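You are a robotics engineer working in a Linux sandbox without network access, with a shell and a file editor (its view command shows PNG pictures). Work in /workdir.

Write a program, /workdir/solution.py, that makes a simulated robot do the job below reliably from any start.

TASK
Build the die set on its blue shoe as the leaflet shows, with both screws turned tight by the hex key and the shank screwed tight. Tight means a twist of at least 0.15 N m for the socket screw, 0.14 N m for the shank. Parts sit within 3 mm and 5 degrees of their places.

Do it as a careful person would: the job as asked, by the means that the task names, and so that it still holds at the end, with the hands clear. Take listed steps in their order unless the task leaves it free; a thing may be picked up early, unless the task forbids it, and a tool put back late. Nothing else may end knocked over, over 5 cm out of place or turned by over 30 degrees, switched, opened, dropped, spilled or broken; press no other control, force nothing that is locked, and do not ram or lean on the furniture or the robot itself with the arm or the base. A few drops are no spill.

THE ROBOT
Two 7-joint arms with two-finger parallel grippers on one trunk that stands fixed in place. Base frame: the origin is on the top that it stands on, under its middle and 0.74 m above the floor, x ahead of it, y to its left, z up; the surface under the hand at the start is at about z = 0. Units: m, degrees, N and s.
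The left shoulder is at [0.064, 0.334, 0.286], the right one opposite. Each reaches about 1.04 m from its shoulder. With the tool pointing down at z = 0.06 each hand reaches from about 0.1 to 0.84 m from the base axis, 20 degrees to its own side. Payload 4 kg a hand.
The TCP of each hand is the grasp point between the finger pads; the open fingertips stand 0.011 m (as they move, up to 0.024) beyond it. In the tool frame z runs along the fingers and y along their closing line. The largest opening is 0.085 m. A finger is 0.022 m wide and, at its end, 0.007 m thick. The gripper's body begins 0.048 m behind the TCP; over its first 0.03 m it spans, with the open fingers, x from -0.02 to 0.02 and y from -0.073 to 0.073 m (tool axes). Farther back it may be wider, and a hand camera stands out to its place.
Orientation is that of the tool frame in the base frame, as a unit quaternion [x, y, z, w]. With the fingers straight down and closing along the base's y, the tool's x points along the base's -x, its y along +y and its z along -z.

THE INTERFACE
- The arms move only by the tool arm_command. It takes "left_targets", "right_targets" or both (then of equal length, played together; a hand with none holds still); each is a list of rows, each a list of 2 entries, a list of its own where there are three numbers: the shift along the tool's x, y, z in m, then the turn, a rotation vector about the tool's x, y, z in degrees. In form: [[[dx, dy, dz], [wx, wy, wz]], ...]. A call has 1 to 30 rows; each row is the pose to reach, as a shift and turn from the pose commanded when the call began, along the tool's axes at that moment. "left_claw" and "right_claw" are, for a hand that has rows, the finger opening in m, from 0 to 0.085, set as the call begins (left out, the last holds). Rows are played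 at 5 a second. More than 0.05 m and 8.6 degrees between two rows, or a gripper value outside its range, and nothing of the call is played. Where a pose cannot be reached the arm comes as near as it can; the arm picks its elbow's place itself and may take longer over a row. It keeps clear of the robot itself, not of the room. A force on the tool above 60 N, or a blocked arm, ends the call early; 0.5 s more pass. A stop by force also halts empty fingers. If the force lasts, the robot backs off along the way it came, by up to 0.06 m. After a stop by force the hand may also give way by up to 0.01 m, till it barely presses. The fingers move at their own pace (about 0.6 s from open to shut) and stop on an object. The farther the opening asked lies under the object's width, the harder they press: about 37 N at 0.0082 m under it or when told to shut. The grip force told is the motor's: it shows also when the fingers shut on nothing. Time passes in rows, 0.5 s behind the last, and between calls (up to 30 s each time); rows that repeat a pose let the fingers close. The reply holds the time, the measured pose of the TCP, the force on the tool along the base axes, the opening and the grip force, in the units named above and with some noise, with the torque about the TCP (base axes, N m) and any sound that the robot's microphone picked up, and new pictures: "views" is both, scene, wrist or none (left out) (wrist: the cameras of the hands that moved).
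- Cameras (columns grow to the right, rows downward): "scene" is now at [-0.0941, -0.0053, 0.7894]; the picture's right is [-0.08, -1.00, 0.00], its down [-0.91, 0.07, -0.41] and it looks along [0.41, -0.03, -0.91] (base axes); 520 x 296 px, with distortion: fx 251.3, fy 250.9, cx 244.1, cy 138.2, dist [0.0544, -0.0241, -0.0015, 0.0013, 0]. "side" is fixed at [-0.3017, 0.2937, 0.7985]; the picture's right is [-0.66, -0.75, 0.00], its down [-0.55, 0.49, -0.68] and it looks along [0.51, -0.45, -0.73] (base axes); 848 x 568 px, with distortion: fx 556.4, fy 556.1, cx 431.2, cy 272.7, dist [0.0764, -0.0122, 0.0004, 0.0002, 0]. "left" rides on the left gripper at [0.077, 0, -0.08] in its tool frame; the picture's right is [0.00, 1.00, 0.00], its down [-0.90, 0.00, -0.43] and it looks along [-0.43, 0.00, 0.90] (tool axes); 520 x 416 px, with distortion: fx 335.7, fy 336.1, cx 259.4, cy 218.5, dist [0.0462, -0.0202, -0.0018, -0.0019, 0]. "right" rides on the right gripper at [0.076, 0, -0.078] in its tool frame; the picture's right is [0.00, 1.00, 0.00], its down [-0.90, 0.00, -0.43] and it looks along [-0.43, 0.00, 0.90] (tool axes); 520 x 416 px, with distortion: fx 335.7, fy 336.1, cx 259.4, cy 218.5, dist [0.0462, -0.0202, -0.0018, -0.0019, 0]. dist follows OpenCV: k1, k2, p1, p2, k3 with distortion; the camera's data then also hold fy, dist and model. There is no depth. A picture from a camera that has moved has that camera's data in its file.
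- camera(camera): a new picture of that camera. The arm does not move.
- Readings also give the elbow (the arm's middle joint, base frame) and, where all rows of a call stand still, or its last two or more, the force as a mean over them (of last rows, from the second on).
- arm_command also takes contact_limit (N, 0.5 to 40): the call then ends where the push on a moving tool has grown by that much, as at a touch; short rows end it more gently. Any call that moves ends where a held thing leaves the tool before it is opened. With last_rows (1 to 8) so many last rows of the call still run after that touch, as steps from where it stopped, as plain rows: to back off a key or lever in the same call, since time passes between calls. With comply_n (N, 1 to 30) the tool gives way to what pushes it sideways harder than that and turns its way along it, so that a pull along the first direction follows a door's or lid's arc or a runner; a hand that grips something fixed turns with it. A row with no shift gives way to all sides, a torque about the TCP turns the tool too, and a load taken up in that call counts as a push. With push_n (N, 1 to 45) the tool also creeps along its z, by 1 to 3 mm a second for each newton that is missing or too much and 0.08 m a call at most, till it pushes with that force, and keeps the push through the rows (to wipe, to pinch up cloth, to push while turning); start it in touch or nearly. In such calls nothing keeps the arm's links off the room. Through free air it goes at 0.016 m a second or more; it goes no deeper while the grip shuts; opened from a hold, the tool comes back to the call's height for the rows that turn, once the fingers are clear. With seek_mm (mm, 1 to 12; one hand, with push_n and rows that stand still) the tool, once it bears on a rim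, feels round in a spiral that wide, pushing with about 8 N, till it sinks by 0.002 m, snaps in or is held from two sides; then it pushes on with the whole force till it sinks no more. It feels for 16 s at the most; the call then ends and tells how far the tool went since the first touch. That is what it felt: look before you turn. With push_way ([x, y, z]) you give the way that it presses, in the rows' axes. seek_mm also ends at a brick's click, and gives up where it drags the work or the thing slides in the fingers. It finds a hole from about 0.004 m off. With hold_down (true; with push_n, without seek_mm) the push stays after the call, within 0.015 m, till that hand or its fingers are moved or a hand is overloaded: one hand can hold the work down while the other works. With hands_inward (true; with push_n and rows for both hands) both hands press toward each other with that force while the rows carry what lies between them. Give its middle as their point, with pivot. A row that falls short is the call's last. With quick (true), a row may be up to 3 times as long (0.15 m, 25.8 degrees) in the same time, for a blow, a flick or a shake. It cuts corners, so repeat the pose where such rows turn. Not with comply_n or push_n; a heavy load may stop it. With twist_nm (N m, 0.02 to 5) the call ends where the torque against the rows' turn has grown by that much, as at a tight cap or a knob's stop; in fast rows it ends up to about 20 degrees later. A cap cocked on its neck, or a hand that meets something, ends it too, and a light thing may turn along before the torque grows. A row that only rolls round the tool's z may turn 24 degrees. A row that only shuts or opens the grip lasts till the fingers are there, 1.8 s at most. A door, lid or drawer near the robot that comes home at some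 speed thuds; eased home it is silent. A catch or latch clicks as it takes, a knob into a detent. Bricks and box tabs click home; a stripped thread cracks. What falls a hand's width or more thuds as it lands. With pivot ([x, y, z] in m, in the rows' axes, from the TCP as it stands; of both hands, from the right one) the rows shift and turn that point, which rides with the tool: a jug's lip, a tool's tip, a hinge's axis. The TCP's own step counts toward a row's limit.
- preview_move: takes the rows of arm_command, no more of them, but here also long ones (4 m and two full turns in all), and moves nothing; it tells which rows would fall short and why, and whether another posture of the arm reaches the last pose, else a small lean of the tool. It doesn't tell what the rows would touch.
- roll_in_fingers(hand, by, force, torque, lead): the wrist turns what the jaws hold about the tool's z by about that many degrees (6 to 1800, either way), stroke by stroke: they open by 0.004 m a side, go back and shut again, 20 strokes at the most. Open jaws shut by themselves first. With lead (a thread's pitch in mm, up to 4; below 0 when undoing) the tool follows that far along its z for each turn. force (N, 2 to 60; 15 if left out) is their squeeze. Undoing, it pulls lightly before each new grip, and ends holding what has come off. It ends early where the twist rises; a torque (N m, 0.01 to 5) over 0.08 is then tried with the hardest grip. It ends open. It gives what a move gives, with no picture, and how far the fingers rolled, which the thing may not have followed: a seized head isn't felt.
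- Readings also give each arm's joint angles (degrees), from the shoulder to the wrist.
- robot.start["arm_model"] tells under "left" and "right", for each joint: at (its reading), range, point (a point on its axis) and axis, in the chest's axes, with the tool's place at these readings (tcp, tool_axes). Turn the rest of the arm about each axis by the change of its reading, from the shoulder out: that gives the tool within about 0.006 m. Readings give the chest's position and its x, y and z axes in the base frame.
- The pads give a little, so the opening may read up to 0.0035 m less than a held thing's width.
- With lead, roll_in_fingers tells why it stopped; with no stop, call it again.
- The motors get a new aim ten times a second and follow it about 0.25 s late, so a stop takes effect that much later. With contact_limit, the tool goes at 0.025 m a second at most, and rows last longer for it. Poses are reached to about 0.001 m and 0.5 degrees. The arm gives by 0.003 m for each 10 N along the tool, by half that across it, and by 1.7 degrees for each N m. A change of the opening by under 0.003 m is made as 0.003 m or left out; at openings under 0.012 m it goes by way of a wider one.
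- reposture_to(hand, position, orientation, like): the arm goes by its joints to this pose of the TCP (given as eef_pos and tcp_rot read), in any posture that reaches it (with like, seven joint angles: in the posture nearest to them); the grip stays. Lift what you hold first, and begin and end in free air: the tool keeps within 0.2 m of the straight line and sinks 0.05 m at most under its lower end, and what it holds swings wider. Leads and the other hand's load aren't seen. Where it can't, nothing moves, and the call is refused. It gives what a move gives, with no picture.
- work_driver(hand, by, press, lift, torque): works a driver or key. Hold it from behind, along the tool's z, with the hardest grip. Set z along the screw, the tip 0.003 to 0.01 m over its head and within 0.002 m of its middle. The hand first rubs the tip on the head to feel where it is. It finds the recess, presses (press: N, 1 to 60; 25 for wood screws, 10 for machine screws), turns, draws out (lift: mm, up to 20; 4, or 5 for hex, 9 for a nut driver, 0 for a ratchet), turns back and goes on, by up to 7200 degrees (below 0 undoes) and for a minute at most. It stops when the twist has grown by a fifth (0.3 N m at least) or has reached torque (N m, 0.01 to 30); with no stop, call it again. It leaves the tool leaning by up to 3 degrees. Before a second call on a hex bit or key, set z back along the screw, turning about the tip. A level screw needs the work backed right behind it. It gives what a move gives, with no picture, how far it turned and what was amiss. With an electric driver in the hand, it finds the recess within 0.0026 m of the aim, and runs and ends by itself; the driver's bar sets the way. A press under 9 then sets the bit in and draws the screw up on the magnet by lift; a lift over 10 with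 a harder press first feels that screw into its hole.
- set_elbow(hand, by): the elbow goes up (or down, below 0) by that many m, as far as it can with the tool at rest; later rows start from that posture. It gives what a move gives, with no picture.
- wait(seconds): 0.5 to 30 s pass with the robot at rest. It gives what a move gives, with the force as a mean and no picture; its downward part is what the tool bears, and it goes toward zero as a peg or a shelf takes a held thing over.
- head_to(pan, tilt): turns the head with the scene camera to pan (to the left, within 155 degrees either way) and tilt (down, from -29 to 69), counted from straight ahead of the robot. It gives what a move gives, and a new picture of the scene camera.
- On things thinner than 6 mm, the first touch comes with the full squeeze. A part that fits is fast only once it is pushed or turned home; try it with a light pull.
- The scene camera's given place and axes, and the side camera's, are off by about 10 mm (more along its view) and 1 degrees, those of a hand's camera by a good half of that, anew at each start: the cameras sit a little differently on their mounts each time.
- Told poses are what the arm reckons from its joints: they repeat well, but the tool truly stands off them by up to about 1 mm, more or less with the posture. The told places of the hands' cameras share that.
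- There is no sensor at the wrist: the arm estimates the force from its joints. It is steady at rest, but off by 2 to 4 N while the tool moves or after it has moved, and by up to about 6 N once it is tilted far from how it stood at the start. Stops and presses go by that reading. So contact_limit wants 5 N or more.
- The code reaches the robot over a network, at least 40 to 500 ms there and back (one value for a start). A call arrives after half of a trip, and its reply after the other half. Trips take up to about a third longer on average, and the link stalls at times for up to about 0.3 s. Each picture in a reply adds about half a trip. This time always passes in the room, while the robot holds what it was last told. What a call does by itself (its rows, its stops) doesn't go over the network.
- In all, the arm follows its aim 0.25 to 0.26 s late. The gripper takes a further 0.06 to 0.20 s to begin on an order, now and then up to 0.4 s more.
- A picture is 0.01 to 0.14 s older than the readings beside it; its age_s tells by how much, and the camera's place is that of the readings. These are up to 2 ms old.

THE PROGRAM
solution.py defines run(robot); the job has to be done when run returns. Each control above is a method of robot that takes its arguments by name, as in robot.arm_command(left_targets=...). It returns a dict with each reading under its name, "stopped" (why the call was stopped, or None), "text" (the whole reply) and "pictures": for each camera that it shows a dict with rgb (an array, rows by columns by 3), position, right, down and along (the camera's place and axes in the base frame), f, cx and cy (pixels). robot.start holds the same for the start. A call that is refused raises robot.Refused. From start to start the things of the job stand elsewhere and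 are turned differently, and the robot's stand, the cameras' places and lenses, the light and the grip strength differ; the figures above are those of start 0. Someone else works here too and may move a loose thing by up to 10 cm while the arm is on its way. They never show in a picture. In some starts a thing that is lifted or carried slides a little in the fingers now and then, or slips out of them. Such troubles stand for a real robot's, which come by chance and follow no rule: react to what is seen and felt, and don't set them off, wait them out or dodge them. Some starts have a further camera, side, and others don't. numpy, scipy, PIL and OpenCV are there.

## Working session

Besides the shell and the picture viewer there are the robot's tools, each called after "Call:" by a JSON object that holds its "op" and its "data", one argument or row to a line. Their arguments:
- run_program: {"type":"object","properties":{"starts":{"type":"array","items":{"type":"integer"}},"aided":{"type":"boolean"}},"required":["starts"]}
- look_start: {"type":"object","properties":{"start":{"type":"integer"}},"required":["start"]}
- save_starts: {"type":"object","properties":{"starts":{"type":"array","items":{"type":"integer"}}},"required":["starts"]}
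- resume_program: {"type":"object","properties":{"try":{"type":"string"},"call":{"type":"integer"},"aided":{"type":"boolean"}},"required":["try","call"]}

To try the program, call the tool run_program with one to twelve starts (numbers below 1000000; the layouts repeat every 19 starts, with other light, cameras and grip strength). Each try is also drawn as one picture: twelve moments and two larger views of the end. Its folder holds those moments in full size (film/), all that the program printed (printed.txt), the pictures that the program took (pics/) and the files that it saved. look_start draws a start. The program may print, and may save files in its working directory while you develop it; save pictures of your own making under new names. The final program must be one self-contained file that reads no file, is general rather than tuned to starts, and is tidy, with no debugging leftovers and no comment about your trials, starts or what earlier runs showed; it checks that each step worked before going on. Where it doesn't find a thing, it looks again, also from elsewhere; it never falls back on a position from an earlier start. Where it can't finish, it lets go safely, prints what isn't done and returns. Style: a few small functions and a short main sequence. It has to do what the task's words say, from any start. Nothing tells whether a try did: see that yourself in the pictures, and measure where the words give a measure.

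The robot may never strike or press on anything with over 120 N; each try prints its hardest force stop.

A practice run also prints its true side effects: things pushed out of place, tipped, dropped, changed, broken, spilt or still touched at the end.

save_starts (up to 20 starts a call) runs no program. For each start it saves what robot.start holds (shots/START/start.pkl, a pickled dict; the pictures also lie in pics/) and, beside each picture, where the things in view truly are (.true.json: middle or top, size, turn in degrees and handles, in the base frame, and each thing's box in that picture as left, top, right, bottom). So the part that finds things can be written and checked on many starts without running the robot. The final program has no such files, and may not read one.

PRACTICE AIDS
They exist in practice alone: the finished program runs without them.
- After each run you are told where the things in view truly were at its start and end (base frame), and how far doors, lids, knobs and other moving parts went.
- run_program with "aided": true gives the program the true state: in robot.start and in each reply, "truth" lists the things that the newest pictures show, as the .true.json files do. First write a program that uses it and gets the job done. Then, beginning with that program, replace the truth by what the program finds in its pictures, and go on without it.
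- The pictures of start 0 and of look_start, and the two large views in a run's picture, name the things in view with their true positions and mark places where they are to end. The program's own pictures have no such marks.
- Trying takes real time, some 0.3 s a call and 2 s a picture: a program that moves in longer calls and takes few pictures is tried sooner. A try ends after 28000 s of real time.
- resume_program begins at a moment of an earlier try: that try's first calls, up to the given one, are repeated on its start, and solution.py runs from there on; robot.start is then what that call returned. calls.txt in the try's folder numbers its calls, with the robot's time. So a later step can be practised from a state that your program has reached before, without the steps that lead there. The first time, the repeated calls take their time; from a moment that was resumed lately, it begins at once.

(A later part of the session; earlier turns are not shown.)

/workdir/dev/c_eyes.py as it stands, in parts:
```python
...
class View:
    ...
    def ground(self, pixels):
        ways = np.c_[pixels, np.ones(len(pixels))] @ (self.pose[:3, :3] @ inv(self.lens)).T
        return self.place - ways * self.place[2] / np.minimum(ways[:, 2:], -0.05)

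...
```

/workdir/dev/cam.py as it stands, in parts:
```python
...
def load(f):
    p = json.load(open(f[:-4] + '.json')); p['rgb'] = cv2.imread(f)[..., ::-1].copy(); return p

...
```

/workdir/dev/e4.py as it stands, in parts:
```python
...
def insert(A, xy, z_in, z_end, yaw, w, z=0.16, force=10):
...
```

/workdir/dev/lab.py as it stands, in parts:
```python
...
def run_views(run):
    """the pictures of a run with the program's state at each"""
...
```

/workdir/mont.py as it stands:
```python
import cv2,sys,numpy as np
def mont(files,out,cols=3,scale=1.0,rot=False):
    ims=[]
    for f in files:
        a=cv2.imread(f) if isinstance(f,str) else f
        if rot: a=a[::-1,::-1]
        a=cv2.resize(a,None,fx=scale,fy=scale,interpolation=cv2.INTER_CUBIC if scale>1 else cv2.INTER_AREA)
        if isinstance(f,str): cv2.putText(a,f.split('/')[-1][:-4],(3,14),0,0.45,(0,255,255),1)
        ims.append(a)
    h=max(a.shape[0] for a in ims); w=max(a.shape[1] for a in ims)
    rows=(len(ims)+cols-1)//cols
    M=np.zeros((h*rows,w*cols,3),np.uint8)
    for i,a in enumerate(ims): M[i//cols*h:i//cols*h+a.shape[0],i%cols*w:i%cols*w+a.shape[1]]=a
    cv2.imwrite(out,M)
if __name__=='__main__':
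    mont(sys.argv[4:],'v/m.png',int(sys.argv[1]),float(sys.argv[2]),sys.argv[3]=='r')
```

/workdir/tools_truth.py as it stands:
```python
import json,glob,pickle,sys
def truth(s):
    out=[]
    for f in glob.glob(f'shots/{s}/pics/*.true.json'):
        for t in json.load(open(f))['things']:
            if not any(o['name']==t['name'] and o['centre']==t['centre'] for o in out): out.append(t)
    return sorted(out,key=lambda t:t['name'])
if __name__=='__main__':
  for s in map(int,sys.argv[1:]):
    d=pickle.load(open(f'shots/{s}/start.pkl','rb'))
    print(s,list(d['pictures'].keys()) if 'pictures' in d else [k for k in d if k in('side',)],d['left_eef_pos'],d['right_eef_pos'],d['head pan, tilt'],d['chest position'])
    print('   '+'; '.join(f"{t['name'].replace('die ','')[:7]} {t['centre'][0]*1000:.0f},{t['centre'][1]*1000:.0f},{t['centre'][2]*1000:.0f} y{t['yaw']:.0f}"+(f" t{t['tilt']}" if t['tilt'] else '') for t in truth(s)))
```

```bash
cd /workdir && for a in "33 164 176" "36 172 184" "38 188 202" "42 198 222"; do set -- $a; echo "--- $1"; awk -v a=$2 -v b=$3 '{n=substr($1,2)+0} n>=a && n<=b' runs/017_start$1/log.txt | cut -c1-230; done; head -30 runs/017_start38/calls.txt | cut -c1-200; ls runs/017_start38
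```

```text
--- 33
[169 252s]   shows take screw edge 0.35 tint 0.56 moved [-0.   0.4] 0.0 err [-0.7  0.2  0.6] tilt 86
[171 256s]   arm_comm l contact=9 z=26.5 F=[-0.7 -1.2 -0.4] w=21.6  
[172 257s]   arm_comm l left_cl=0.0 z=26.7 F=[-0.6 -1.1 -0.3] w=12.9  
[175 261s]   arm_comm l  z=168.5 F=[ 0.2 -1.2 -3.2] w=0.0 load [293.3 -38.7 138.9] tilt 75.6 heard: thud | stopped in row 9 (left hand): the held thing left the tool; the commanded pose is now the measured one
[175 261s] TROUBLE the left arm did not get there (stopped in row 9 (left hand): the held thing left the tool; the commanded pose is now the measured one)
[176 262s]   arm_comm l left_cl=0.0 z=168.5 F=[ 0.4 -1.2 -3.2] w=0.0 load [293.3 -38.8 138.9] tilt 75.7 
--- 36
[173 249s]  choose screw 0.5s left w 13 bother 0 pitch -20 spin 80 -> pitch 66 spin 136
[179 260s]   shows take screw edge 0.40 tint 0.58 moved [-0.  -0.1] -0.0 err [-0.8 -0.5  0.6] tilt 86
[181 264s]   arm_comm l contact=9 z=28.2 F=[ 1.8  0.5 -0.2] w=22.1  
[182 265s]   arm_comm l left_cl=0.0 z=28.0 F=[1.5 0.2 0.1] w=13.2  
[183 266s]   arm_comm l  z=72.8 F=[ 2.1  0.  -0.5] w=0.0 load [ 272.  -210.3   48.8] tilt 86.0 stopped in row 5 (left hand): the held thing left the tool; the commanded pose is now the measured one
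[183 266s] TROUBLE the left arm did not get there (stopped in row 5 (left hand): the held thing left the tool; the commanded pose is now the measured one)
[184 267s]   arm_comm l left_cl=0.0 z=72.7 F=[ 1.6  0.7 -0.6] w=0.0 load [ 271.9 -210.3   48.7] tilt 86.0 
--- 38
[190 269s]  choose screw 1.3s left w 8 bother 35 pitch 0 spin 68 -> pitch -0 spin -88
[195 280s]   shows take screw edge 0.37 tint 0.20 moved [ 0.  -0.7] 0.0 err [-0.3 -0.2  0.6] tilt 86
[197 283s]   arm_comm l contact=9 z=28.0 F=[-1.6  0.9 -0.2] w=27.6  
[198 284s]   arm_comm l left_cl=0.0 z=28.9 F=[-1.2  0.2  0.9] w=6.6  
[201 291s]   arm_comm l  z=78.0 F=[ 0.2  0.3 -1.8] w=0.0 load [-305.9   14.9   53.5] tilt 86.5 heard: thud | stopped in row 21 (left hand): the held thing left the tool; the commanded pose is now the measured one
[201 291s] TROUBLE the left arm did not get there (stopped in row 21 (left hand): the held thing left the tool; the commanded pose is now the measured one)
[202 291s]   arm_comm l left_cl=0.0 z=77.9 F=[ 0.1  0.4 -1.7] w=0.0 load [-305.9   14.9   53.4] tilt 86.5 
--- 42
[198 332s]  choose screw 0.1s left w 13 bother 0 pitch -30 spin -11 -> pitch 56 spin -117
[202 336s]   shows take screw edge 0.21 tint 0.40 moved [-0.1 -2. ] 0.0 err [-0.7  7.5  0.6] tilt 86
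[204 340s]   arm_comm l contact=9 z=28.5 F=[ 1.   0.5 -0.5] w=21.2  
[205 342s]   arm_comm l left_cl=0.0 z=29.3 F=[ 0.3 -0.2  1.2] w=12.8  
[210 350s]   grip err [ 0.4  0.9 -7.1] tilt 1 CORRECTED [-1.4  0.   0.9] [-0.  -5.1  0. ] -> err [ 1.6  2.3 -9.5] tilt 1
[210 350s]   shows line_up shoe edge 0.33 tint 0.71 moved [-0.5  0.1] 0.3 err [ 0.1  0.2 -0. ] tilt 0 yaw 0.1
[212 355s]   arm_comm l contact=8 z=89.9 F=[ 3.3 -1.4  2. ] w=12.8 load [-20.7 -14.1  37.6] tilt 0.2 stopped in row 7 (left hand): the force on the tool changed by as much as was asked; the commanded pose now lies on the row's lin
[213 357s]   arm_comm l contact=30 z=74.6 F=[ 1.9 -0.6  1.6] w=0.0 load [-22.  -14.4  22.1] tilt 0.1 stopped in row 6 (left hand): the held thing left the tool; the commanded pose is now the measured one
[218 362s]   shows sits screw edge 0.20 tint 0.12 moved [-0.  -0.6] -0.0 err [-28.4  42.6   0. ] tilt 0
[218 362s] == tightening the screws
[219 362s]  choose hex key 0.2s left w 16 bother 0 pitch 0 spin -30 -> pitch 0 spin 2
1 3.6 s arm_command
2 3.7 s preview_move
3 6.2 s arm_command
4 7.0 s arm_command
5 10.0 s arm_command
6 10.0 s preview_move
7 16.2 s arm_command
8 16.9 s arm_command
9 18.1 s head_to
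10 19.1 s arm_command
11 19.2 s preview_move
12 21.6 s arm_command
13 22.3 s arm_command
14 22.4 s camera
15 22.5 s preview_move
16 24.4 s arm_command
17 24.5 s camera
18 24.6 s preview_move
19 26.7 s arm_command
20 26.8 s camera
21 27.1 s preview_move
22 29.0 s arm_command
23 29.1 s camera
24 29.2 s preview_move
25 31.7 s arm_command
26 32.5 s arm_command
27 32.5 s camera
28 32.6 s preview_move
29 34.6 s arm_command
30 34.6 s camera
calls.txt
film
film.png
log.txt
pics
printed.txt
solution.py
start.pkl
state_bush.pkl
state_die_block.pkl
state_first_screw.pkl
state_pressing_the_bush.pkl
state_second_screw.pkl
state_stripper_plate.pkl
views.pkl
```

```bash
cd /workdir && cat > t37.py <<'E'
import sys; sys.path.insert(0,'dev')
from lab import *
run,a,b=sys.argv[1],int(sys.argv[2]),int(sys.argv[3])
V=[v for v in run_views(run) if a<=v.n<=b]
ims=[]
for v in V[:20]:
    im=v.rgb[...,::-1].copy(); cv2.putText(im,f'{v.n} {v.cam}',(5,20),0,0.7,(0,0,255),2); ims.append(cv2.resize(im,(390,312),interpolation=cv2.INTER_AREA))
    print(v.n,[(t['name'][-6:],t['centre'],t['tilt']) for t in v.truth if sys.argv[4] in t['name']])
while len(ims)%5: ims.append(ims[0]*0)
cv2.imwrite('v/a.png',np.vstack([np.hstack(ims[i:i+5]) for i in range(0,len(ims),5)]))
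E
python3 t37.py 017_start38 202 266 screw
```

```text
208 []
211 []
214 []
217 []
221 []
224 []
227 []
230 []
233 []
240 []
243 []
246 []
249 []
253 []
256 []
259 []
262 []
265 []
```

View /workdir/v/a.png

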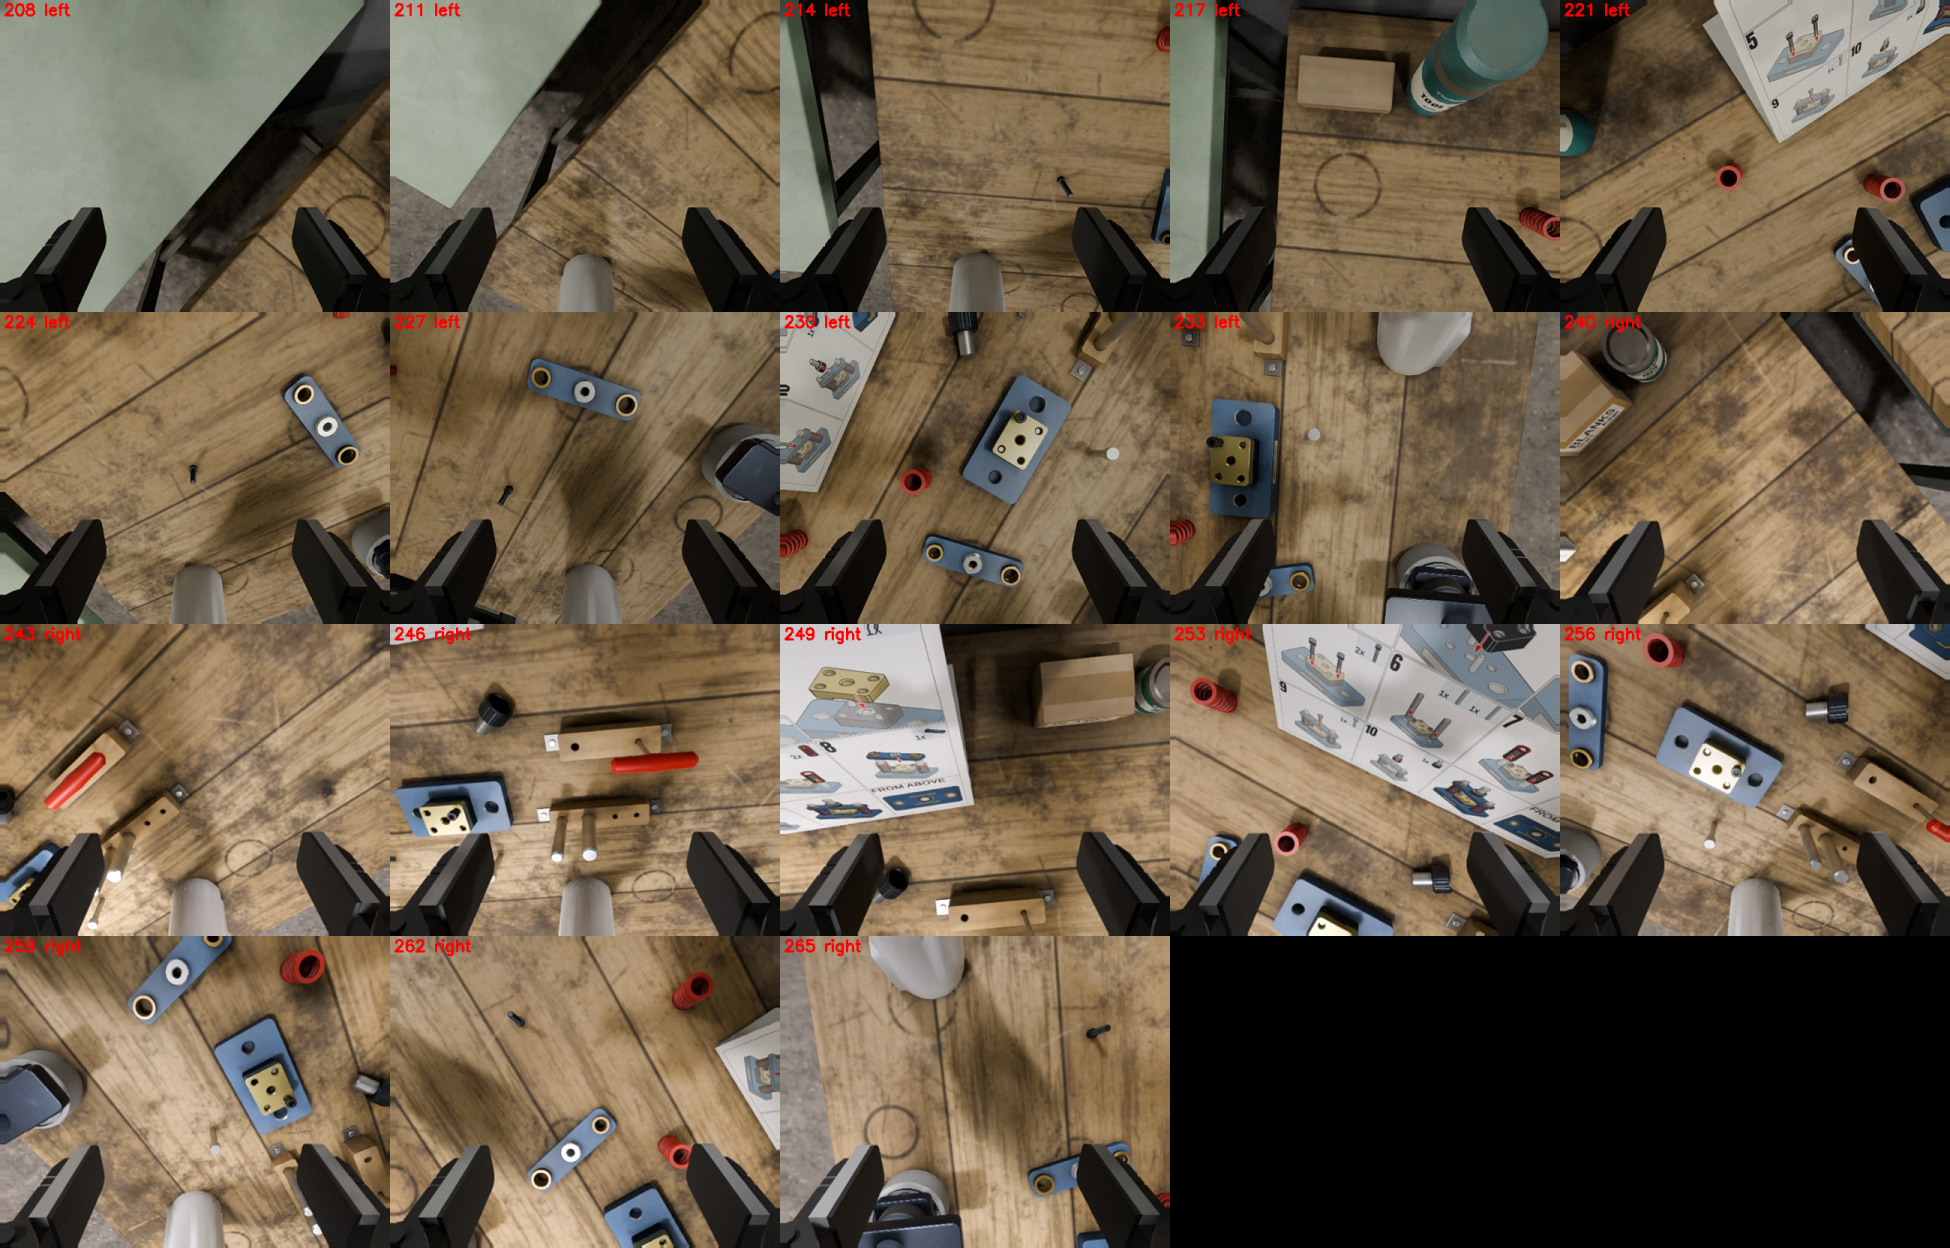

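```bash
cd /workdir && cat > t38.py <<'E'
import sys; sys.path.insert(0,'dev')
from lab import *
V={v.n:v for v in run_views('017_start38')}
ims=[]
for n,(x,y) in {214:(284,186),224:(193,162),227:(116,183),262:(126,83),265:(318,96)}.items():
    v=V[n]; p=np.array([x,y])*4/3; print(n,v.ground(p[None]),v.place)
    im=cv2.getRectSubPix(v.rgb[...,::-1].copy(),(60,60),tuple(map(float,p))); ims.append(cv2.resize(im,None,fx=6,fy=6,interpolation=cv2.INTER_CUBIC))
cv2.imwrite('v/a.png',np.hstack(ims))
E
python3 t38.py
```

```text
214 [[0.258 0.208 0.   ]] [0.452 0.365 0.348]
224 [[0.262 0.221 0.   ]] [0.4   0.135 0.35 ]
227 [[0.269 0.23  0.   ]] [ 0.256 -0.01   0.349]
262 [[0.268 0.222 0.   ]] [0.312 0.11  0.356]
265 [[0.281 0.218 0.   ]] [0.102 0.175 0.355]
```

View /workdir/v/a.png

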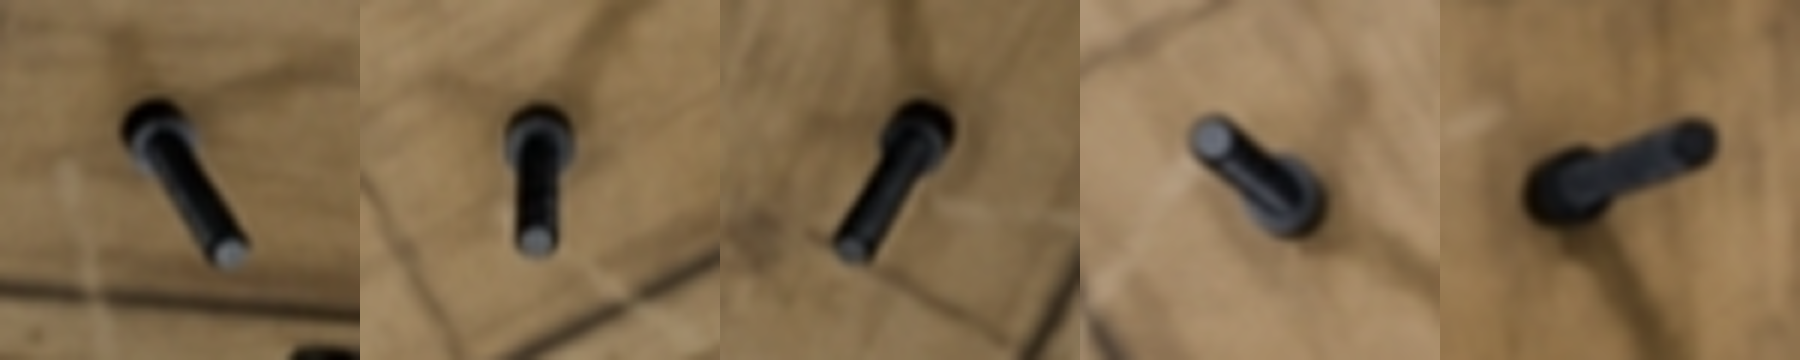

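```bash
cd /workdir && awk '{n=substr($1,2)+0} n>=195 && n<=332' runs/017_start39/log.txt | cut -c1-250 | head -70; echo; awk '{n=substr($1,2)+0} n>=150 && n<=336' runs/017_start31/log.txt | cut -c1-260 | head -24
```

```text
[211 354s]  choose screw 21.1s None
[214 384s]  choose screw 22.1s left w 8 bother 25 pitch 20 spin -87 -> pitch 20 spin 41
[221 396s]   shows take screw edge 0.21 tint 0.91 moved [-0.1 -0.9] 0.1 err [ 0.7 -0.5  0.6] tilt 86
[223 399s]   arm_comm l contact=9 z=27.5 F=[ 2.  -1.6  0.2] w=21.6  
[224 401s]   arm_comm l left_cl=0.0 z=29.8 F=[ 2.  -1.8  2.5] w=7.3  
[231 413s]   grip err [ 0.6  0.6 -1.1] tilt 82 
[232 417s]   arm_comm l contact=7 z=29.3 F=[-1.3  2.1  4.5] w=7.3 load [-186.4  142.3    3.6] tilt 86.2 
[235 419s]  choose screw 0.2s left w 13 bother 0 pitch -30 spin -129 -> pitch 56 spin -137
[239 427s]   shows take screw edge 0.25 tint 0.66 moved [ 0.  -0.6] 0.0 err [ 0.2 -0.6  0.6] tilt 86
[241 430s]   arm_comm l contact=9 z=26.8 F=[ 0.  -0.1  0.7] w=22.1  
[242 431s]   arm_comm l left_cl=0.0 z=27.3 F=[-0.1 -0.2  0.3] w=12.7  
[247 439s]   grip err [-0.1  0.3  0.6] tilt 0 
[247 439s]   shows line_up shoe edge 0.31 tint 0.83 moved [-0.2  0.2] -0.4 err [-0.4  0.1 -0. ] tilt 0 yaw -0.3
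[249 442s]   arm_comm l contact=8 z=79.3 F=[ 0.9  0.8 -0.1] w=12.7 load [-20.4 -14.1  28.2] tilt 0.4 
[254 446s]   shows sits screw edge 0.28 tint 0.04 moved [ 0.2 -0. ] 0.0 err [-0.5 -0.2  0. ] tilt 0
[254 446s] == tightening the screws
[254 446s]  choose hex key 1.6s None
[255 446s]  choose hex key 1.0s left w 16 bother 0 pitch 10 spin -54 -> pitch 10 spin 3
[259 456s]   shows take hex key edge 0.25 tint 0.93 moved [-0.7 -0. ] 0.1 err [ 0.5  0.7 -0.1] tilt 0 yaw 0.2
[261 460s]   arm_comm l contact=9 z=106.4 F=[ 1.6 -1.   2.1] w=21.6  
[262 461s]   arm_comm l left_cl=0.0 z=106.5 F=[ 1.5 -1.   2.4] w=16.4  
[266 467s]   grip err [-0.5 -0.3 -0.9] tilt 1 yaw -0.0 
[268 471s]   arm_comm l contact=8 z=101.1 F=[0.  0.8 7.7] w=16.4 load [-171.5  124.9   -0.4] tilt 0.2 
[272 474s]  choose hex key 0.1s left w 16 bother 0 pitch 0 spin 3 -> pitch -0 spin 6
[276 477s]   NOT SHOWN take hex key edge 0.05 tint 0.00 moved [-2.4 -6.5] 5.0 err [ 8.  46.7 51.9] tilt 87 yaw -58.0
[276 477s] TROUBLE the hex key is not where it was
[326 526s] stock: missing ['hex key'] 14 views 5s shoe [229.6  53.6]; spring [161.2 257.1]; spring [484.  229.9]; top plate [359.3 215.9]; thick pillar [ 67.6 -66.2]; thin pillar [ 96.  -37.8]; shank [ 209.6 -167.9] L; punch [325.5  32. ]
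[330 538s] TROUBLE the right arm did not get there (out of reach)

[151 233s]   grip err [-0.4  0.3  0.4] tilt 0 yaw -0.2 
[151 233s]   shows line_up shoe edge 0.36 tint 0.83 moved [ 0.3 -0.2] 0.0 err [-0.3  0.3 -0. ] tilt 0 yaw -0.0
[153 237s]   arm_comm l contact=8 z=41.3 F=[-0.2  0.5 -2.4] w=59.9 load [-0.1  0.4 20.2] tilt 0.2 stopped in row 8 (left hand): the force on the tool changed by as much as was asked; the commanded pose now lies on the row's line, as far along as the tool got
[158 242s]   shows sits die block edge 0.34 tint 0.99 moved [-0.3  0.2] -0.7 err [-0.4 -0.   0. ] tilt 0 yaw -0.7
[158 242s] == bush
[161 249s] preview: right hand would fall short: row 9, 10, 11, 12, 13, 14, 15, 16, 17, 18, 19, 20 (row 9: joint 1 at its end (1 is at the shoulder); short by 0.081 m and 9.0 degrees; another posture of the arm reaches t
[162 249s] preview: right hand would fall short: row 9, 10, 11, 12, 13, 14, 15, 16, 17, 18, 19, 20 (row 9: joint 1 at its end (1 is at the shoulder); short by 0.081 m and 8.0 degrees; another posture of the arm reaches t
[163 249s] preview: right hand would fall short: row 9, 10, 11, 12, 13, 14, 15, 16, 17, 18, 19, 20 (row 9: joint 1 at its end (1 is at the shoulder); short by 0.081 m and 10.0 degrees; another posture of the arm reaches 
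[164 249s] preview: right hand would fall short: row 9, 10, 11, 12, 13, 14, 15, 16, 17, 18, 19, 20 (row 9: joint 1 at its end (1 is at the shoulder); short by 0.081 m and 7.0 degrees; another posture of the arm reaches t
[165 249s] preview: right hand would fall short: row 9, 10, 11, 12, 13, 14, 15, 16, 17, 18, 19, 20 (row 9: joint 1 at its end (1 is at the shoulder); short by 0.081 m and 10.0 degrees; another posture of the arm reaches 
[166 249s] preview: right hand would fall short: row 9, 10, 11, 12, 13, 14, 15, 16, 17, 18, 19, 20 (row 9: joint 1 at its end (1 is at the shoulder); short by 0.081 m and 6.0 degrees; another posture of the arm reaches t
[167 249s] preview: right hand would fall short: row 9, 10, 11, 12, 13, 14, 15, 16, 17, 18, 19, 20, 21, 22 (row 9: joint 1 at its end (1 is at the shoulder); short by 0.081 m and 11.0 degrees; another posture of the arm 
[168 249s] preview: right hand would fall short: row 9, 10, 11, 12, 13, 14, 15, 16, 17, 18, 19, 20 (row 9: joint 1 at its end (1 is at the shoulder); short by 0.081 m and 5.0 degrees; another posture of the arm reaches t
[169 249s] preview: right hand would fall short: row 9, 10, 11, 12, 13, 14, 15, 16, 17, 18 (row 9: joint 1 at its end (1 is at the shoulder); short by 0.081 m and 12.0 degrees; another posture of the arm reaches the last
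[170 249s] preview: right hand would fall short: row 9, 10, 11, 12, 13, 14, 15, 16, 17, 18, 19 (row 9: joint 1 at its end (1 is at the shoulder); short by 0.021 m and 2.0 degrees; another posture of the arm reaches the l
[171 249s] preview: right hand would fall short: row 9, 10, 11, 12, 13, 14, 15, 16, 17, 18, 19, 20 (row 9: joint 1 at its end (1 is at the shoulder); short by 0.081 m and 4.0 degrees; another posture of the arm reaches t
[172 249s] preview: right hand would fall short: row 9, 10, 11, 12, 13, 14, 15, 16, 17, 18 (row 9: joint 1 at its end (1 is at the shoulder); short by 0.081 m and 13.0 degrees; another posture of the arm reaches the last
[173 249s] preview: right hand would fall short: row 9, 10, 11, 12, 13, 14, 15, 16, 17, 18, 19 (row 9: joint 1 at its end (1 is at the shoulder); short by 0.048 m and 5.0 degrees; another posture of the arm reaches the l
[174 249s] preview: right hand would fall short: row 9, 10, 11, 12, 13, 14, 15, 16, 17, 18, 19 (row 9: joint 1 at its end (1 is at the shoulder); short by 0.007 m and 1.0 degrees; another posture of the arm reaches the l
[175 249s] preview: right hand would fall short: row 9, 10, 11, 12, 13, 14, 15, 16, 17, 18, 19, 20 (row 9: joint 1 at its end (1 is at the shoulder); short by 0.081 m and 4.0 degrees; another posture of the arm reaches t
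[176 249s] preview: right hand would fall short: row 9, 10, 11, 12, 13, 14, 15, 16, 17, 18, 19, 20 (row 9: joint 1 at its end (1 is at the shoulder); short by 0.081 m and 14.0 degrees; another posture of the arm reaches 
[177 249s] preview: right hand would fall short: row 9, 10, 11, 12, 13, 14, 15, 16, 17, 18, 19, 20, 21, 23, 24 (row 9: joint 1 at its end (1 is at the shoulder); short by 0.066 m and 6.0 degrees; another posture of the a
[178 249s] preview: right hand would fall short: row 9, 10, 11, 12, 13, 14, 15, 16, 17, 18, 19, 20, 21, 22 (row 9: joint 1 at its end (1 is at the shoulder); short by 0.081 m and 2.0 degrees; another posture of the arm r
[179 249s] preview: right hand would fall short: row 10, 11, 12, 13, 14, 15, 16, 17, 18, 19, 20 (row 10: joint 1 at its end (1 is at the shoulder); short by 0.131 m and 16.0 degrees; another posture of the arm reaches th
```

View /workdir/runs/017_start39/film.png

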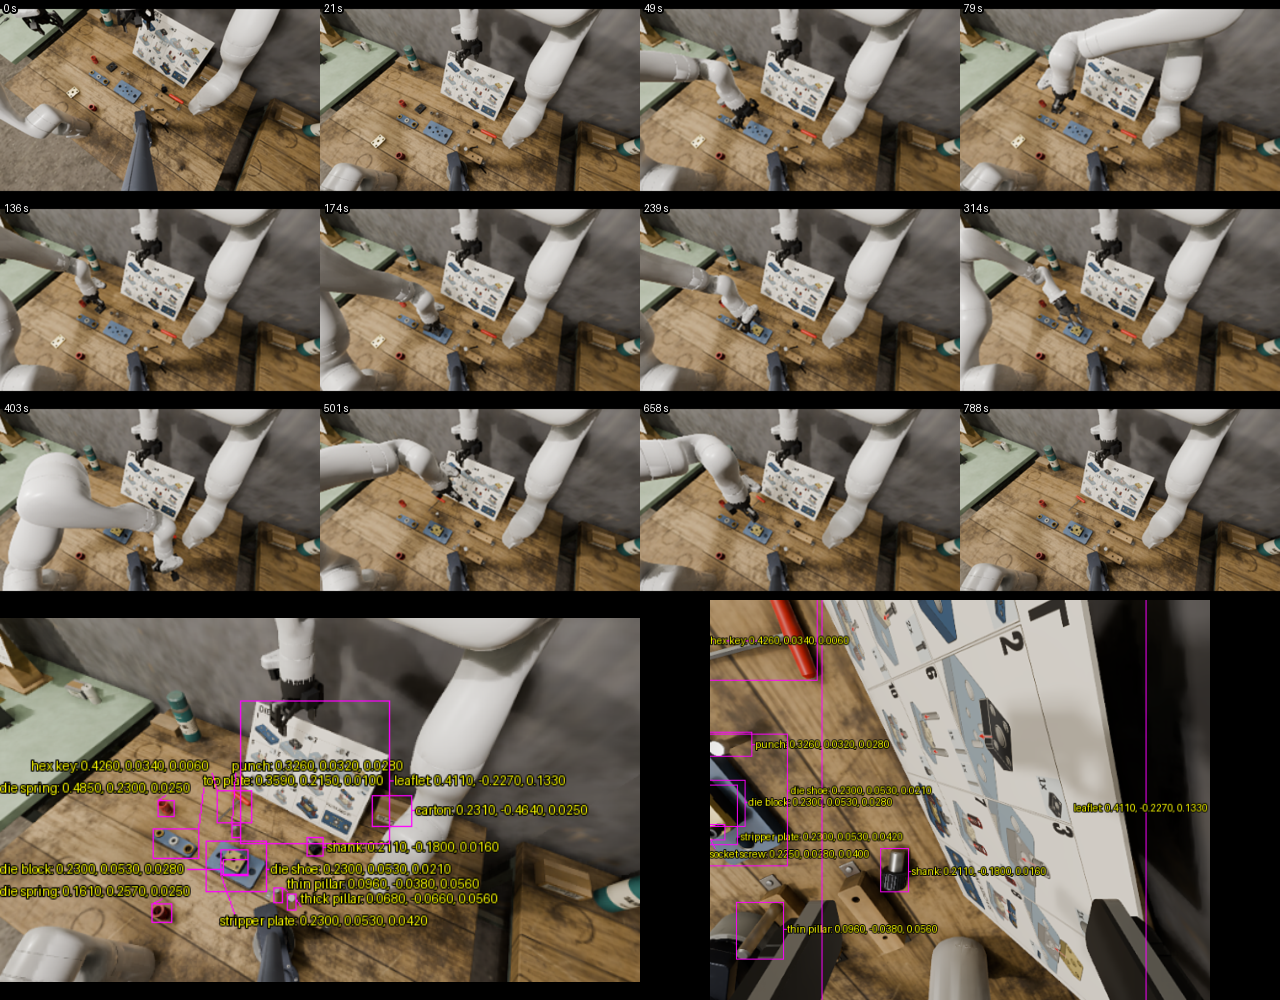

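```bash
cd /workdir && python3 - <<'E'
import pickle
s=pickle.load(open('runs/017_start31/start.pkl','rb'))
for h in('left','right'):
    m=s['arm_model'][h]; print(h,m['at'],m['range'],m['axis'][0],m['point'][0], s[h+'_eef_pos'])
E
awk '{n=substr($1,2)+0} n>=139 && n<=336' runs/017_start31/log.txt | grep -v preview | cut -c1-400 | head; awk '{n=substr($1,2)+0} n>=161 && n<=336' runs/017_start31/log.txt | grep preview | sed 's/\[.*s\] preview: //; s/would fall.*(row [0-9]*://; s/; short.*//' | sort | uniq -c; cat runs/017_start*/log.txt | grep preview | sed 's/\[.*s\] preview: //; s/would fall.*(row [0-9]*://; s/; short.*//' | sort | uniq -c | sort -rn | head
```

```text
left [26.25, 38.51, -14.48, 47.23, 9.0, 95.13, 143.13] [[-175.0, 175.0], [-126.0, 126.0], [-175.0, 175.0], [2.0, 145.0], [-175.0, 175.0], [-117.0, 117.0], [-175.0, 175.0]] [0.0, 0.0, -1.0] [0.06, 0.33, -0.1283] [0.5425, 0.0265, 0.3354]
right [116.06, -31.95, 71.33, 104.28, 30.19, 87.38, 130.71] [[-175.0, 175.0], [-126.0, 126.0], [-175.0, 175.0], [2.0, 145.0], [-175.0, 175.0], [-117.0, 117.0], [-175.0, 175.0]] [0.0, 0.0, 1.0] [0.06, -0.33, -0.1283] [0.3654, -0.2793, 0.3255]
[139 208s] stock: missing ['stripper plate'] 36 views 10s shoe [325.  -99.4]; hex key [ 409.6 -370.6]; spring [417.4 -70.7]; spring [396.  21.]; top plate [269.  121.7]; die block [180.6 -82. ]; thick pillar [ 294.8 -299.1]; thin pillar [ 295.  -258.7]; shank [ 436.7 -140. ] L; screw [ 233.6 -227.3] L; screw [ 319.1 -203.4] L; punch [434.9 103. ]; bush [218. 228.]
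[139 208s] == die block
[140 208s]  choose die block 0.1s left w 60 bother 5 pitch 0 spin 11 -> pitch 0 spin 58
[144 222s]   shows take die block edge 0.38 tint 0.71 moved [0.  0.2] 0.3 err [-0.4  0.2  0. ] tilt 0 yaw -0.4
[146 226s]   arm_comm l contact=9 z=20.8 F=[0.7 1.2 1. ] w=69.2  
[147 228s]   arm_comm l left_cl=0.0 z=21.1 F=[0.2 1.  1.4] w=59.9  
[151 233s]   grip err [-0.4  0.3  0.4] tilt 0 yaw -0.2 
[151 233s]   shows line_up shoe edge 0.36 tint 0.83 moved [ 0.3 -0.2] 0.0 err [-0.3  0.3 -0. ] tilt 0 yaw -0.0
[153 237s]   arm_comm l contact=8 z=41.3 F=[-0.2  0.5 -2.4] w=59.9 load [-0.1  0.4 20.2] tilt 0.2 stopped in row 8 (left hand): the force on the tool changed by as much as was asked; the commanded pose now lies on the row's line, as far along as the tool got
[158 242s]   shows sits die block edge 0.34 tint 0.99 moved [-0.3  0.2] -0.7 err [-0.4 -0.   0. ] tilt 0 yaw -0.7
    175 right hand  joint 1 at its end (1 is at the shoulder)
    920 right hand  joint 1 at its end (1 is at the shoulder)
```

```bash
cd /workdir && python3 - <<'E'
import pickle,glob,re
import numpy as np
np.set_printoptions(precision=0,suppress=True,linewidth=200)
fs={int(re.findall(r'\d+',f)[-1]):f for f in glob.glob('shots/*/start.pkl')+glob.glob('runs/017*/start.pkl')}
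for n in sorted(fs):
    s=pickle.load(open(fs[n],'rb'))
    print(n,n%19,*[f"{np.array(s['arm_model'][h]['at'])} {np.array(s[h+'_eef_pos'])*100}" for h in('left','right')])
print(s.keys())
E
```

```text
0 0 [ 42.  23.  -7.  85.   3.  72. 131.] [38. -1. 27.] [  13.   18.   48.   92.  -14.   76. -143.] [ 44. -48.  30.]
1 1 [-128.  -46.  -75.   96.  -44.   97. -127.] [43. 33. 30.] [ 29.  29. -13.  80.   7.  72. 138.] [46. -3. 25.]
2 2 [ 25.  38. -17.  45.  10.  97. 143.] [54.  3. 35.] [  47.   29.   85.  101.  -29.   78. -136.] [ 43. -39.  27.]
3 3 [ 32.  40.  -4.  44.   2.  97. 145.] [54.  1. 34.] [  21.   26.   54.   89.  -22.   75. -145.] [ 49. -44.  27.]
4 4 [  0.  23. -43.  83.  16.  80. 137.] [44. 12. 31.] [-48.  42. -91.  98.  42.  85. 133.] [ 44. -31.  27.]
5 5 [  9.  18. -26.  79.   8.  84. 145.] [44. 13. 35.] [-28.  32. -61.  92.  29.  73. 142.] [ 48. -25.  25.]
6 6 [ -4.  16. -34.  93.   9.  74. 148.] [42. 18. 30.] [-18.  31. -51.  88.  25.  73. 143.] [ 50. -22.  25.]
7 7 [ 34.  45.  -9.  42.   7.  93. 140.] [54. -4. 30.] [  -4.   27.   37.   82.  -16.   76. -138.] [ 48. -55.  27.]
8 8 [  10.   16.   38.  102.  -10.   66. -149.] [43. 46. 25.] [ 48.  24.   0.  84.  -0.  72. 133.] [38.  2. 26.]
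9 9 [ 38.  28. -19.  79.   9.  75. 122.] [37. -5. 27.] [   2.    9.   34.   96.   -5.   77. -148.] [ 39. -49.  32.]
10 10 [-34.  19. -69.  95.  18.  79. 142.] [40. 22. 32.] [  3.  23. -36.  89.  14.  72. 139.] [ 44. -13.  27.]
11 11 [-26.  36. -70.  83.  34.  84. 136.] [50. 22. 29.] [-22.  33. -61.  84.  29.  79. 140.] [ 50. -22.  28.]
12 12 [ 21.  27. -20.  83.  10.  72. 138.] [46.  6. 26.] [-50.  44. -91. 101.  45.  83. 131.] [ 44. -32.  25.]
13 13 [-47.  39. -92.  90.  39.  91. 135.] [45. 30. 32.] [  4.  25. -35.  92.  15.  68. 138.] [ 44. -12.  24.]
14 14 [ 55.  27.   7.  80.  -3.  74. 133.] [37. -5. 26.] [ -11.   28.   30.   80.  -15.   75. -138.] [ 49. -57.  26.]
15 15 [ 11.  36. -31.  70.  18.  78. 140.] [54.  9. 25.] [  26.   32.   52.   82.  -26.   78. -154.] [ 55. -37.  26.]
16 16 [ -8.  15. -38.  94.  10.  74. 148.] [42. 19. 30.] [-26.  33. -66.  83.  30.  83. 140.] [ 49. -23.  30.]
17 17 [-12.  15. -41.  97.  10.  72. 150.] [41. 20. 29.] [ -0.  20. -37.  88.  12.  76. 142.] [ 44. -15.  30.]
18 18 [-10.  29. -42.  83.  19.  76. 147.] [51. 20. 27.] [  2.  22. -37.  89.  14.  73. 140.] [ 44. -13.  28.]
31 12 [ 26.  39. -14.  47.   9.  95. 143.] [54.  3. 34.] [116. -32.  71. 104.  30.  87. 131.] [ 37. -28.  33.]
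32 13 [  34.   27.   62.   85.  -24.   82. -151.] [50. 37. 30.] [ -0.  22. -39.  88.  14.  75. 139.] [ 44. -14.  29.]
33 14 [ 53.  27.   1.  65.  -0.  88. 128.] [37. -7. 34.] [   1.   30.   41.   77.  -19.   80. -140.] [ 51. -53.  28.]
34 15 [ 13.  24. -28.  82.  11.  76. 138.] [45.  9. 29.] [120. -31.  74. 101.  30.  89. 130.] [ 38. -27.  34.]
35 16 [ -1.  20. -37.  91.  12.  74. 142.] [44. 15. 29.] [-25.  33. -66.  83.  30.  83. 140.] [ 49. -23.  30.]
36 17 [-34.  37. -71.  94.  36.  76. 136.] [48. 26. 24.] [  8.  24. -33.  86.  13.  74. 138.] [ 45. -11.  28.]
37 18 [ -7.  20. -43.  93.  14.  73. 142.] [43. 16. 28.] [-18.  31. -52.  87.  25.  73. 143.] [ 50. -22.  25.]
38 0 [ 34.  45. -10.  36.   7.  99. 140.] [54. -4. 33.] [  -1.   15.   35.   90.   -9.   77. -143.] [ 42. -52.  31.]
39 1 [-42.  42. -72.  87.  40.  80. 148.] [52. 35. 25.] [ 31.  15. -14.  84.   4.  82. 135.] [37. -5. 34.]
40 2 [ 14.  35. -28.  58.  15.  91. 143.] [54.  8. 33.] [  32.   38.   72.   88.  -36.   81. -137.] [ 52. -41.  25.]
42 4 [  8.  17. -24.  84.   7.  81. 147.] [44. 14. 33.] [-24.  33. -58.  90.  29.  73. 141.] [ 49. -23.  25.]
43 5 [ -1.  19. -36.  90.  12.  75. 143.] [43. 15. 29.] [-31.  22. -72.  89.  21.  84. 138.] [ 41. -20.  34.]
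dict_keys(['stopped', 'text', 'time_s', 'left_eef_pos', 'left_tcp_rot', 'left_force', 'left_torque', 'left_grip_width', 'left_gripper_force', 'left_joint angles', 'left_elbow', 'right_eef_pos', 'right_tcp_rot', 'right_force', 'right_torque', 'right_grip_width', 'right_gripper_force', 'right_joint angles', 'right_elbow', 'chest position', 'chest axes', 'head pan, tilt', 'truth', 'pictures', 'arm_model'])
```

Call:
{"op": "save_starts", "data": {
  "starts": [100,101,102,103,104,105,106,107,108,109,110,111,112,113,114,115,116,117,118,119]
}}

```text
shots/100: start.pkl, pics/000_scene.true.json, pics/000_right.true.json, pics/000_left.true.json, pics/000_side.true.json
shots/101: start.pkl, pics/000_scene.true.json, pics/000_right.true.json, pics/000_left.true.json, pics/000_side.true.json
shots/102: start.pkl, pics/000_scene.true.json, pics/000_right.true.json, pics/000_left.true.json, pics/000_side.true.json
shots/103: start.pkl, pics/000_scene.true.json, pics/000_right.true.json, pics/000_left.true.json, pics/000_side.true.json
shots/104: start.pkl, pics/000_scene.true.json, pics/000_right.true.json, pics/000_left.true.json, pics/000_side.true.json
shots/105: start.pkl, pics/000_scene.true.json, pics/000_right.true.json, pics/000_left.true.json, pics/000_side.true.json
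shots/106: start.pkl, pics/000_scene.true.json, pics/000_right.true.json, pics/000_left.true.json, pics/000_side.true.json
shots/107: start.pkl, pics/000_scene.true.json, pics/000_right.true.json, pics/000_left.true.json, pics/000_side.true.json
shots/108: start.pkl, pics/000_scene.true.json, pics/000_right.true.json, pics/000_left.true.json, pics/000_side.true.json
shots/109: start.pkl, pics/000_scene.true.json, pics/000_right.true.json, pics/000_left.true.json, pics/000_side.true.json
shots/110: start.pkl, pics/000_scene.true.json, pics/000_right.true.json, pics/000_left.true.json, pics/000_side.true.json
shots/111: start.pkl, pics/000_scene.true.json, pics/000_right.true.json, pics/000_left.true.json, pics/000_side.true.json
shots/112: start.pkl, pics/000_scene.true.json, pics/000_right.true.json, pics/000_left.true.json, pics/000_side.true.json
shots/113: start.pkl, pics/000_scene.true.json, pics/000_right.true.json, pics/000_left.true.json, pics/000_side.true.json
shots/114: start.pkl, pics/000_scene.true.json, pics/000_right.true.json, pics/000_left.true.json, pics/000_side.true.json
shots/115: start.pkl, pics/000_scene.true.json, pics/000_right.true.json, pics/000_left.true.json, pics/000_side.true.json
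shots/116: start.pkl, pics/000_scene.true.json, pics/000_right.true.json, pics/000_left.true.json, pics/000_side.true.json
shots/117: start.pkl, pics/000_scene.true.json, pics/000_right.true.json, pics/000_left.true.json, pics/000_side.true.json
shots/118: start.pkl, pics/000_scene.true.json, pics/000_right.true.json, pics/000_left.true.json, pics/000_side.true.json
shots/119: start.pkl, pics/000_scene.true.json, pics/000_right.true.json, pics/000_left.true.json, pics/000_side.true.json
```

```bash
cd /workdir && python3 - <<'E'
import pickle,glob,re
import numpy as np
np.set_printoptions(precision=0,suppress=True,linewidth=200)
for n in range(100,120):
    s=pickle.load(open(f'shots/{n}/start.pkl','rb'))
    A=[np.array(s['arm_model'][h]['at']) for h in('left','right')]
    if min(a[1] for a in A)<5 or min(a[5] for a in A)<30: print(n,n%19,*[f"{np.array(s['arm_model'][h]['at'])} {np.array(s[h+'_eef_pos'])*100} {np.array(s[h+'_elbow'])*100}" for h in('left','right')])
for h in('left','right'): print(h,np.array(s['arm_model'][h]['at']),'\n',np.array(s['arm_model'][h]['axis'])*10,'\n',np.array(s['arm_model'][h]['point'])*1000, np.array(s[h+'_eef_pos'])*1000)
E
cat dev/fake.py; cat plan_test.py
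```

```text
left [ -5.  21. -43.  90.  15.  75. 140.] 
 [[  0.   0. -10.]
 [ -1.  10.   0.]
 [  4.   0.   9.]
 [  6.   8.  -2.]
 [  7.  -6.  -3.]
 [  6.   8.   0.]
 [  0.   0. -10.]] 
 [[  60.  330. -128.]
 [  60.  335.    0.]
 [ 134.  349.  196.]
 [ 206.  351.  394.]
 [ 356.  216.  341.]
 [ 434.  150.  314.]
 [ 434.  150.  146.]] [434. 150. 290.]
right [-29.  31. -60.  93.  28.  72. 143.] 
 [[ 0.  0. 10.]
 [ 5.  9.  0.]
 [-5.  2. -9.]
 [-4.  8.  4.]
 [-8. -6.  3.]
 [-6.  8. -0.]
 [-0.  0. 10.]] 
 [[  60. -330. -128.]
 [  57. -335.    0.]
 [ 149. -393.  180.]
 [ 242. -440.  363.]
 [ 398. -316.  303.]
 [ 479. -256.  271.]
 [ 480. -256.  104.]] [ 480. -256.  248.]
"""kinematic stand-in for the robot, to catch programming errors offline"""
import pickle, numpy as np, copy, sys
from scipy.spatial.transform import Rotation as Rot
sys.path.insert(0,'/workdir')
import tools_truth, os
class Fake:
    class Refused(Exception): pass
    def __init__(s, n):
        s.start=pickle.load(open(f'/workdir/shots/{n}/start.pkl','rb'))
        cwd=os.getcwd(); os.chdir('/workdir'); s.start['truth']=tools_truth.truth(n); os.chdir(cwd)
        s.r=copy.copy(s.start); s.r['stopped']=None; s.n=0; s.elbow=None
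    def arm_command(s, **k):
        for h in ('left','right'):
            if f'{h}_targets' in k:
                rows=np.array(k[f'{h}_targets']); s.n+=len(rows)
                p=np.vstack([np.zeros((1,3)),rows[:,0]]); R=Rot.from_rotvec(np.vstack([np.zeros((1,3)),rows[:,1]]),degrees=True)
                assert np.linalg.norm(np.diff(p,axis=0),axis=1).max()<=0.05, np.linalg.norm(np.diff(p,axis=0),axis=1)
                assert np.degrees((R[:-1].inv()*R[1:]).magnitude()).max()<=8.6
                R0=Rot.from_quat(s.r[f'{h}_tcp_rot'])
                s.r[f'{h}_eef_pos']=np.array(s.r[f'{h}_eef_pos'])+R0.apply(rows[-1,0]); s.r[f'{h}_tcp_rot']=(R0*R[-1]).as_quat()
                if f'{h}_claw' in k: s.r[f'{h}_grip_width']=k[f'{h}_claw']
                if s.elbow: s.r[f'{h}_elbow']=s.elbow(h,s.r)
        return dict(s.r)
    def set_elbow(s, **k): return dict(s.r)
    def preview_move(s, **k): return {'text':'ok'}
    def camera(s, camera): return {'pictures':s.start['pictures']}
"""runs the whole program on a kinematic fake with true places, to check the planning"""
exec(open('dev/lab.py').read())
import fake, tools_truth, traceback
class F(fake.Fake):
    def arm_command(s,**k):
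        b=s.bench
        for a in b.arms:
            if k.get(a.name+'_claw')==0 and s.want: k[a.name+'_claw']=s.want; s.want=None
        h='left' if 'left_targets' in k else 'right'
        if k.get(h+'_claw')==0 and len(b.die)==13: k[h+'_claw']=0.02
        if k.get('push_n')==6 and 'twist_nm' not in k: k[h+'_targets']=[[[0,0,0.014],[0,0,0]]]
        r=super().arm_command(**k)
        if 'twist_nm' in k: r['stopped']='torque'
        return r
    def roll_in_fingers(s,**k): return dict(s.r,text='rose to the torque')
    def work_driver(s,**k): return dict(s.r,text='the twist rose')
    def head_to(s,**k): return {'pictures':s.start['pictures']}
_take=take
def take(bench,thing,plan):
    bench.robot.want=plan.grasp.width; g=plan.grasp; OUT.append(f"{thing.kind[:7]} {plan.arm.name[0]}{np.degrees(np.arcsin(g.pick[2, 0])):.0f}>{np.degrees(np.arcsin((plan.goal @ inv(g.grip))[2, 0])):.0f}"+(f'b{g.bother}' if g.bother else '')+(lambda r:f' r{r*1000:.1f}' if r<0.007 else '')(room(plan.arm,g.pick,LIFT,plan.opening,bench.obstacles(plan.arm,thing)))); return _take(bench,thing,plan)
shows=lambda *a: True
check_grip=lambda *a: None
calibrate=lambda v: np.zeros(6)
refine0=refine
def find_leaflet(b):
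    lf=[t for t in b.robot.start['truth'] if t['name']=='leaflet'][0]
    b.leaflet=Thing('leaflet',shift(*lf['centre'][:2])@turn(z=lf['yaw'])@shift(0,-0.03))
    globals()['refine']=lambda *a:0.3
    Bench.view=lambda s,c,p=None:None
def take_stock(b,views):
    OUT.append(f'{len(views)} views')
    if b.die: return []
    T=[Thing(*t) for t in pickle.load(open(f'shots/{n}/seen.pkl','rb'))] if n<12 else true_things(b.robot.start['truth']); b.die=[t for t in T if t.kind=='shoe']; b.loose=[t for t in T if t.kind not in('shoe','leaflet')]
    for t in b.loose:
        if t.kind=='hex key': b.stand=t.pose
        if t.kind in RACKS: b.racks[t.kind]=placed(shift(*t.pose[:2, 3]) @ turn(*rotvec(b.frame)), RACKS[t.kind])
    return []
_I=Bench.__init__; _V=Bench.view
def I(s,r): _I(s,r); r.bench=s
Bench.__init__=I
def T(s,t): Exception.__init__(s,t); OUT.append('TROUBLE '+t+' @'+'/'.join(f'{f.name}:{f.lineno}' for f in traceback.extract_stack()[-4:-1]))
Trouble.__init__=T
for n in map(int,sys.argv[1:]):
    OUT=[]; Bench.view=_V; refine=refine0
    r=F(n); r.want=None; t0=time.time()
    try: run(r)
    except Exception: traceback.print_exc()
    print(n,f'{time.time()-t0:.0f}s {r.n} rows',', '.join(OUT),flush=True)
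```

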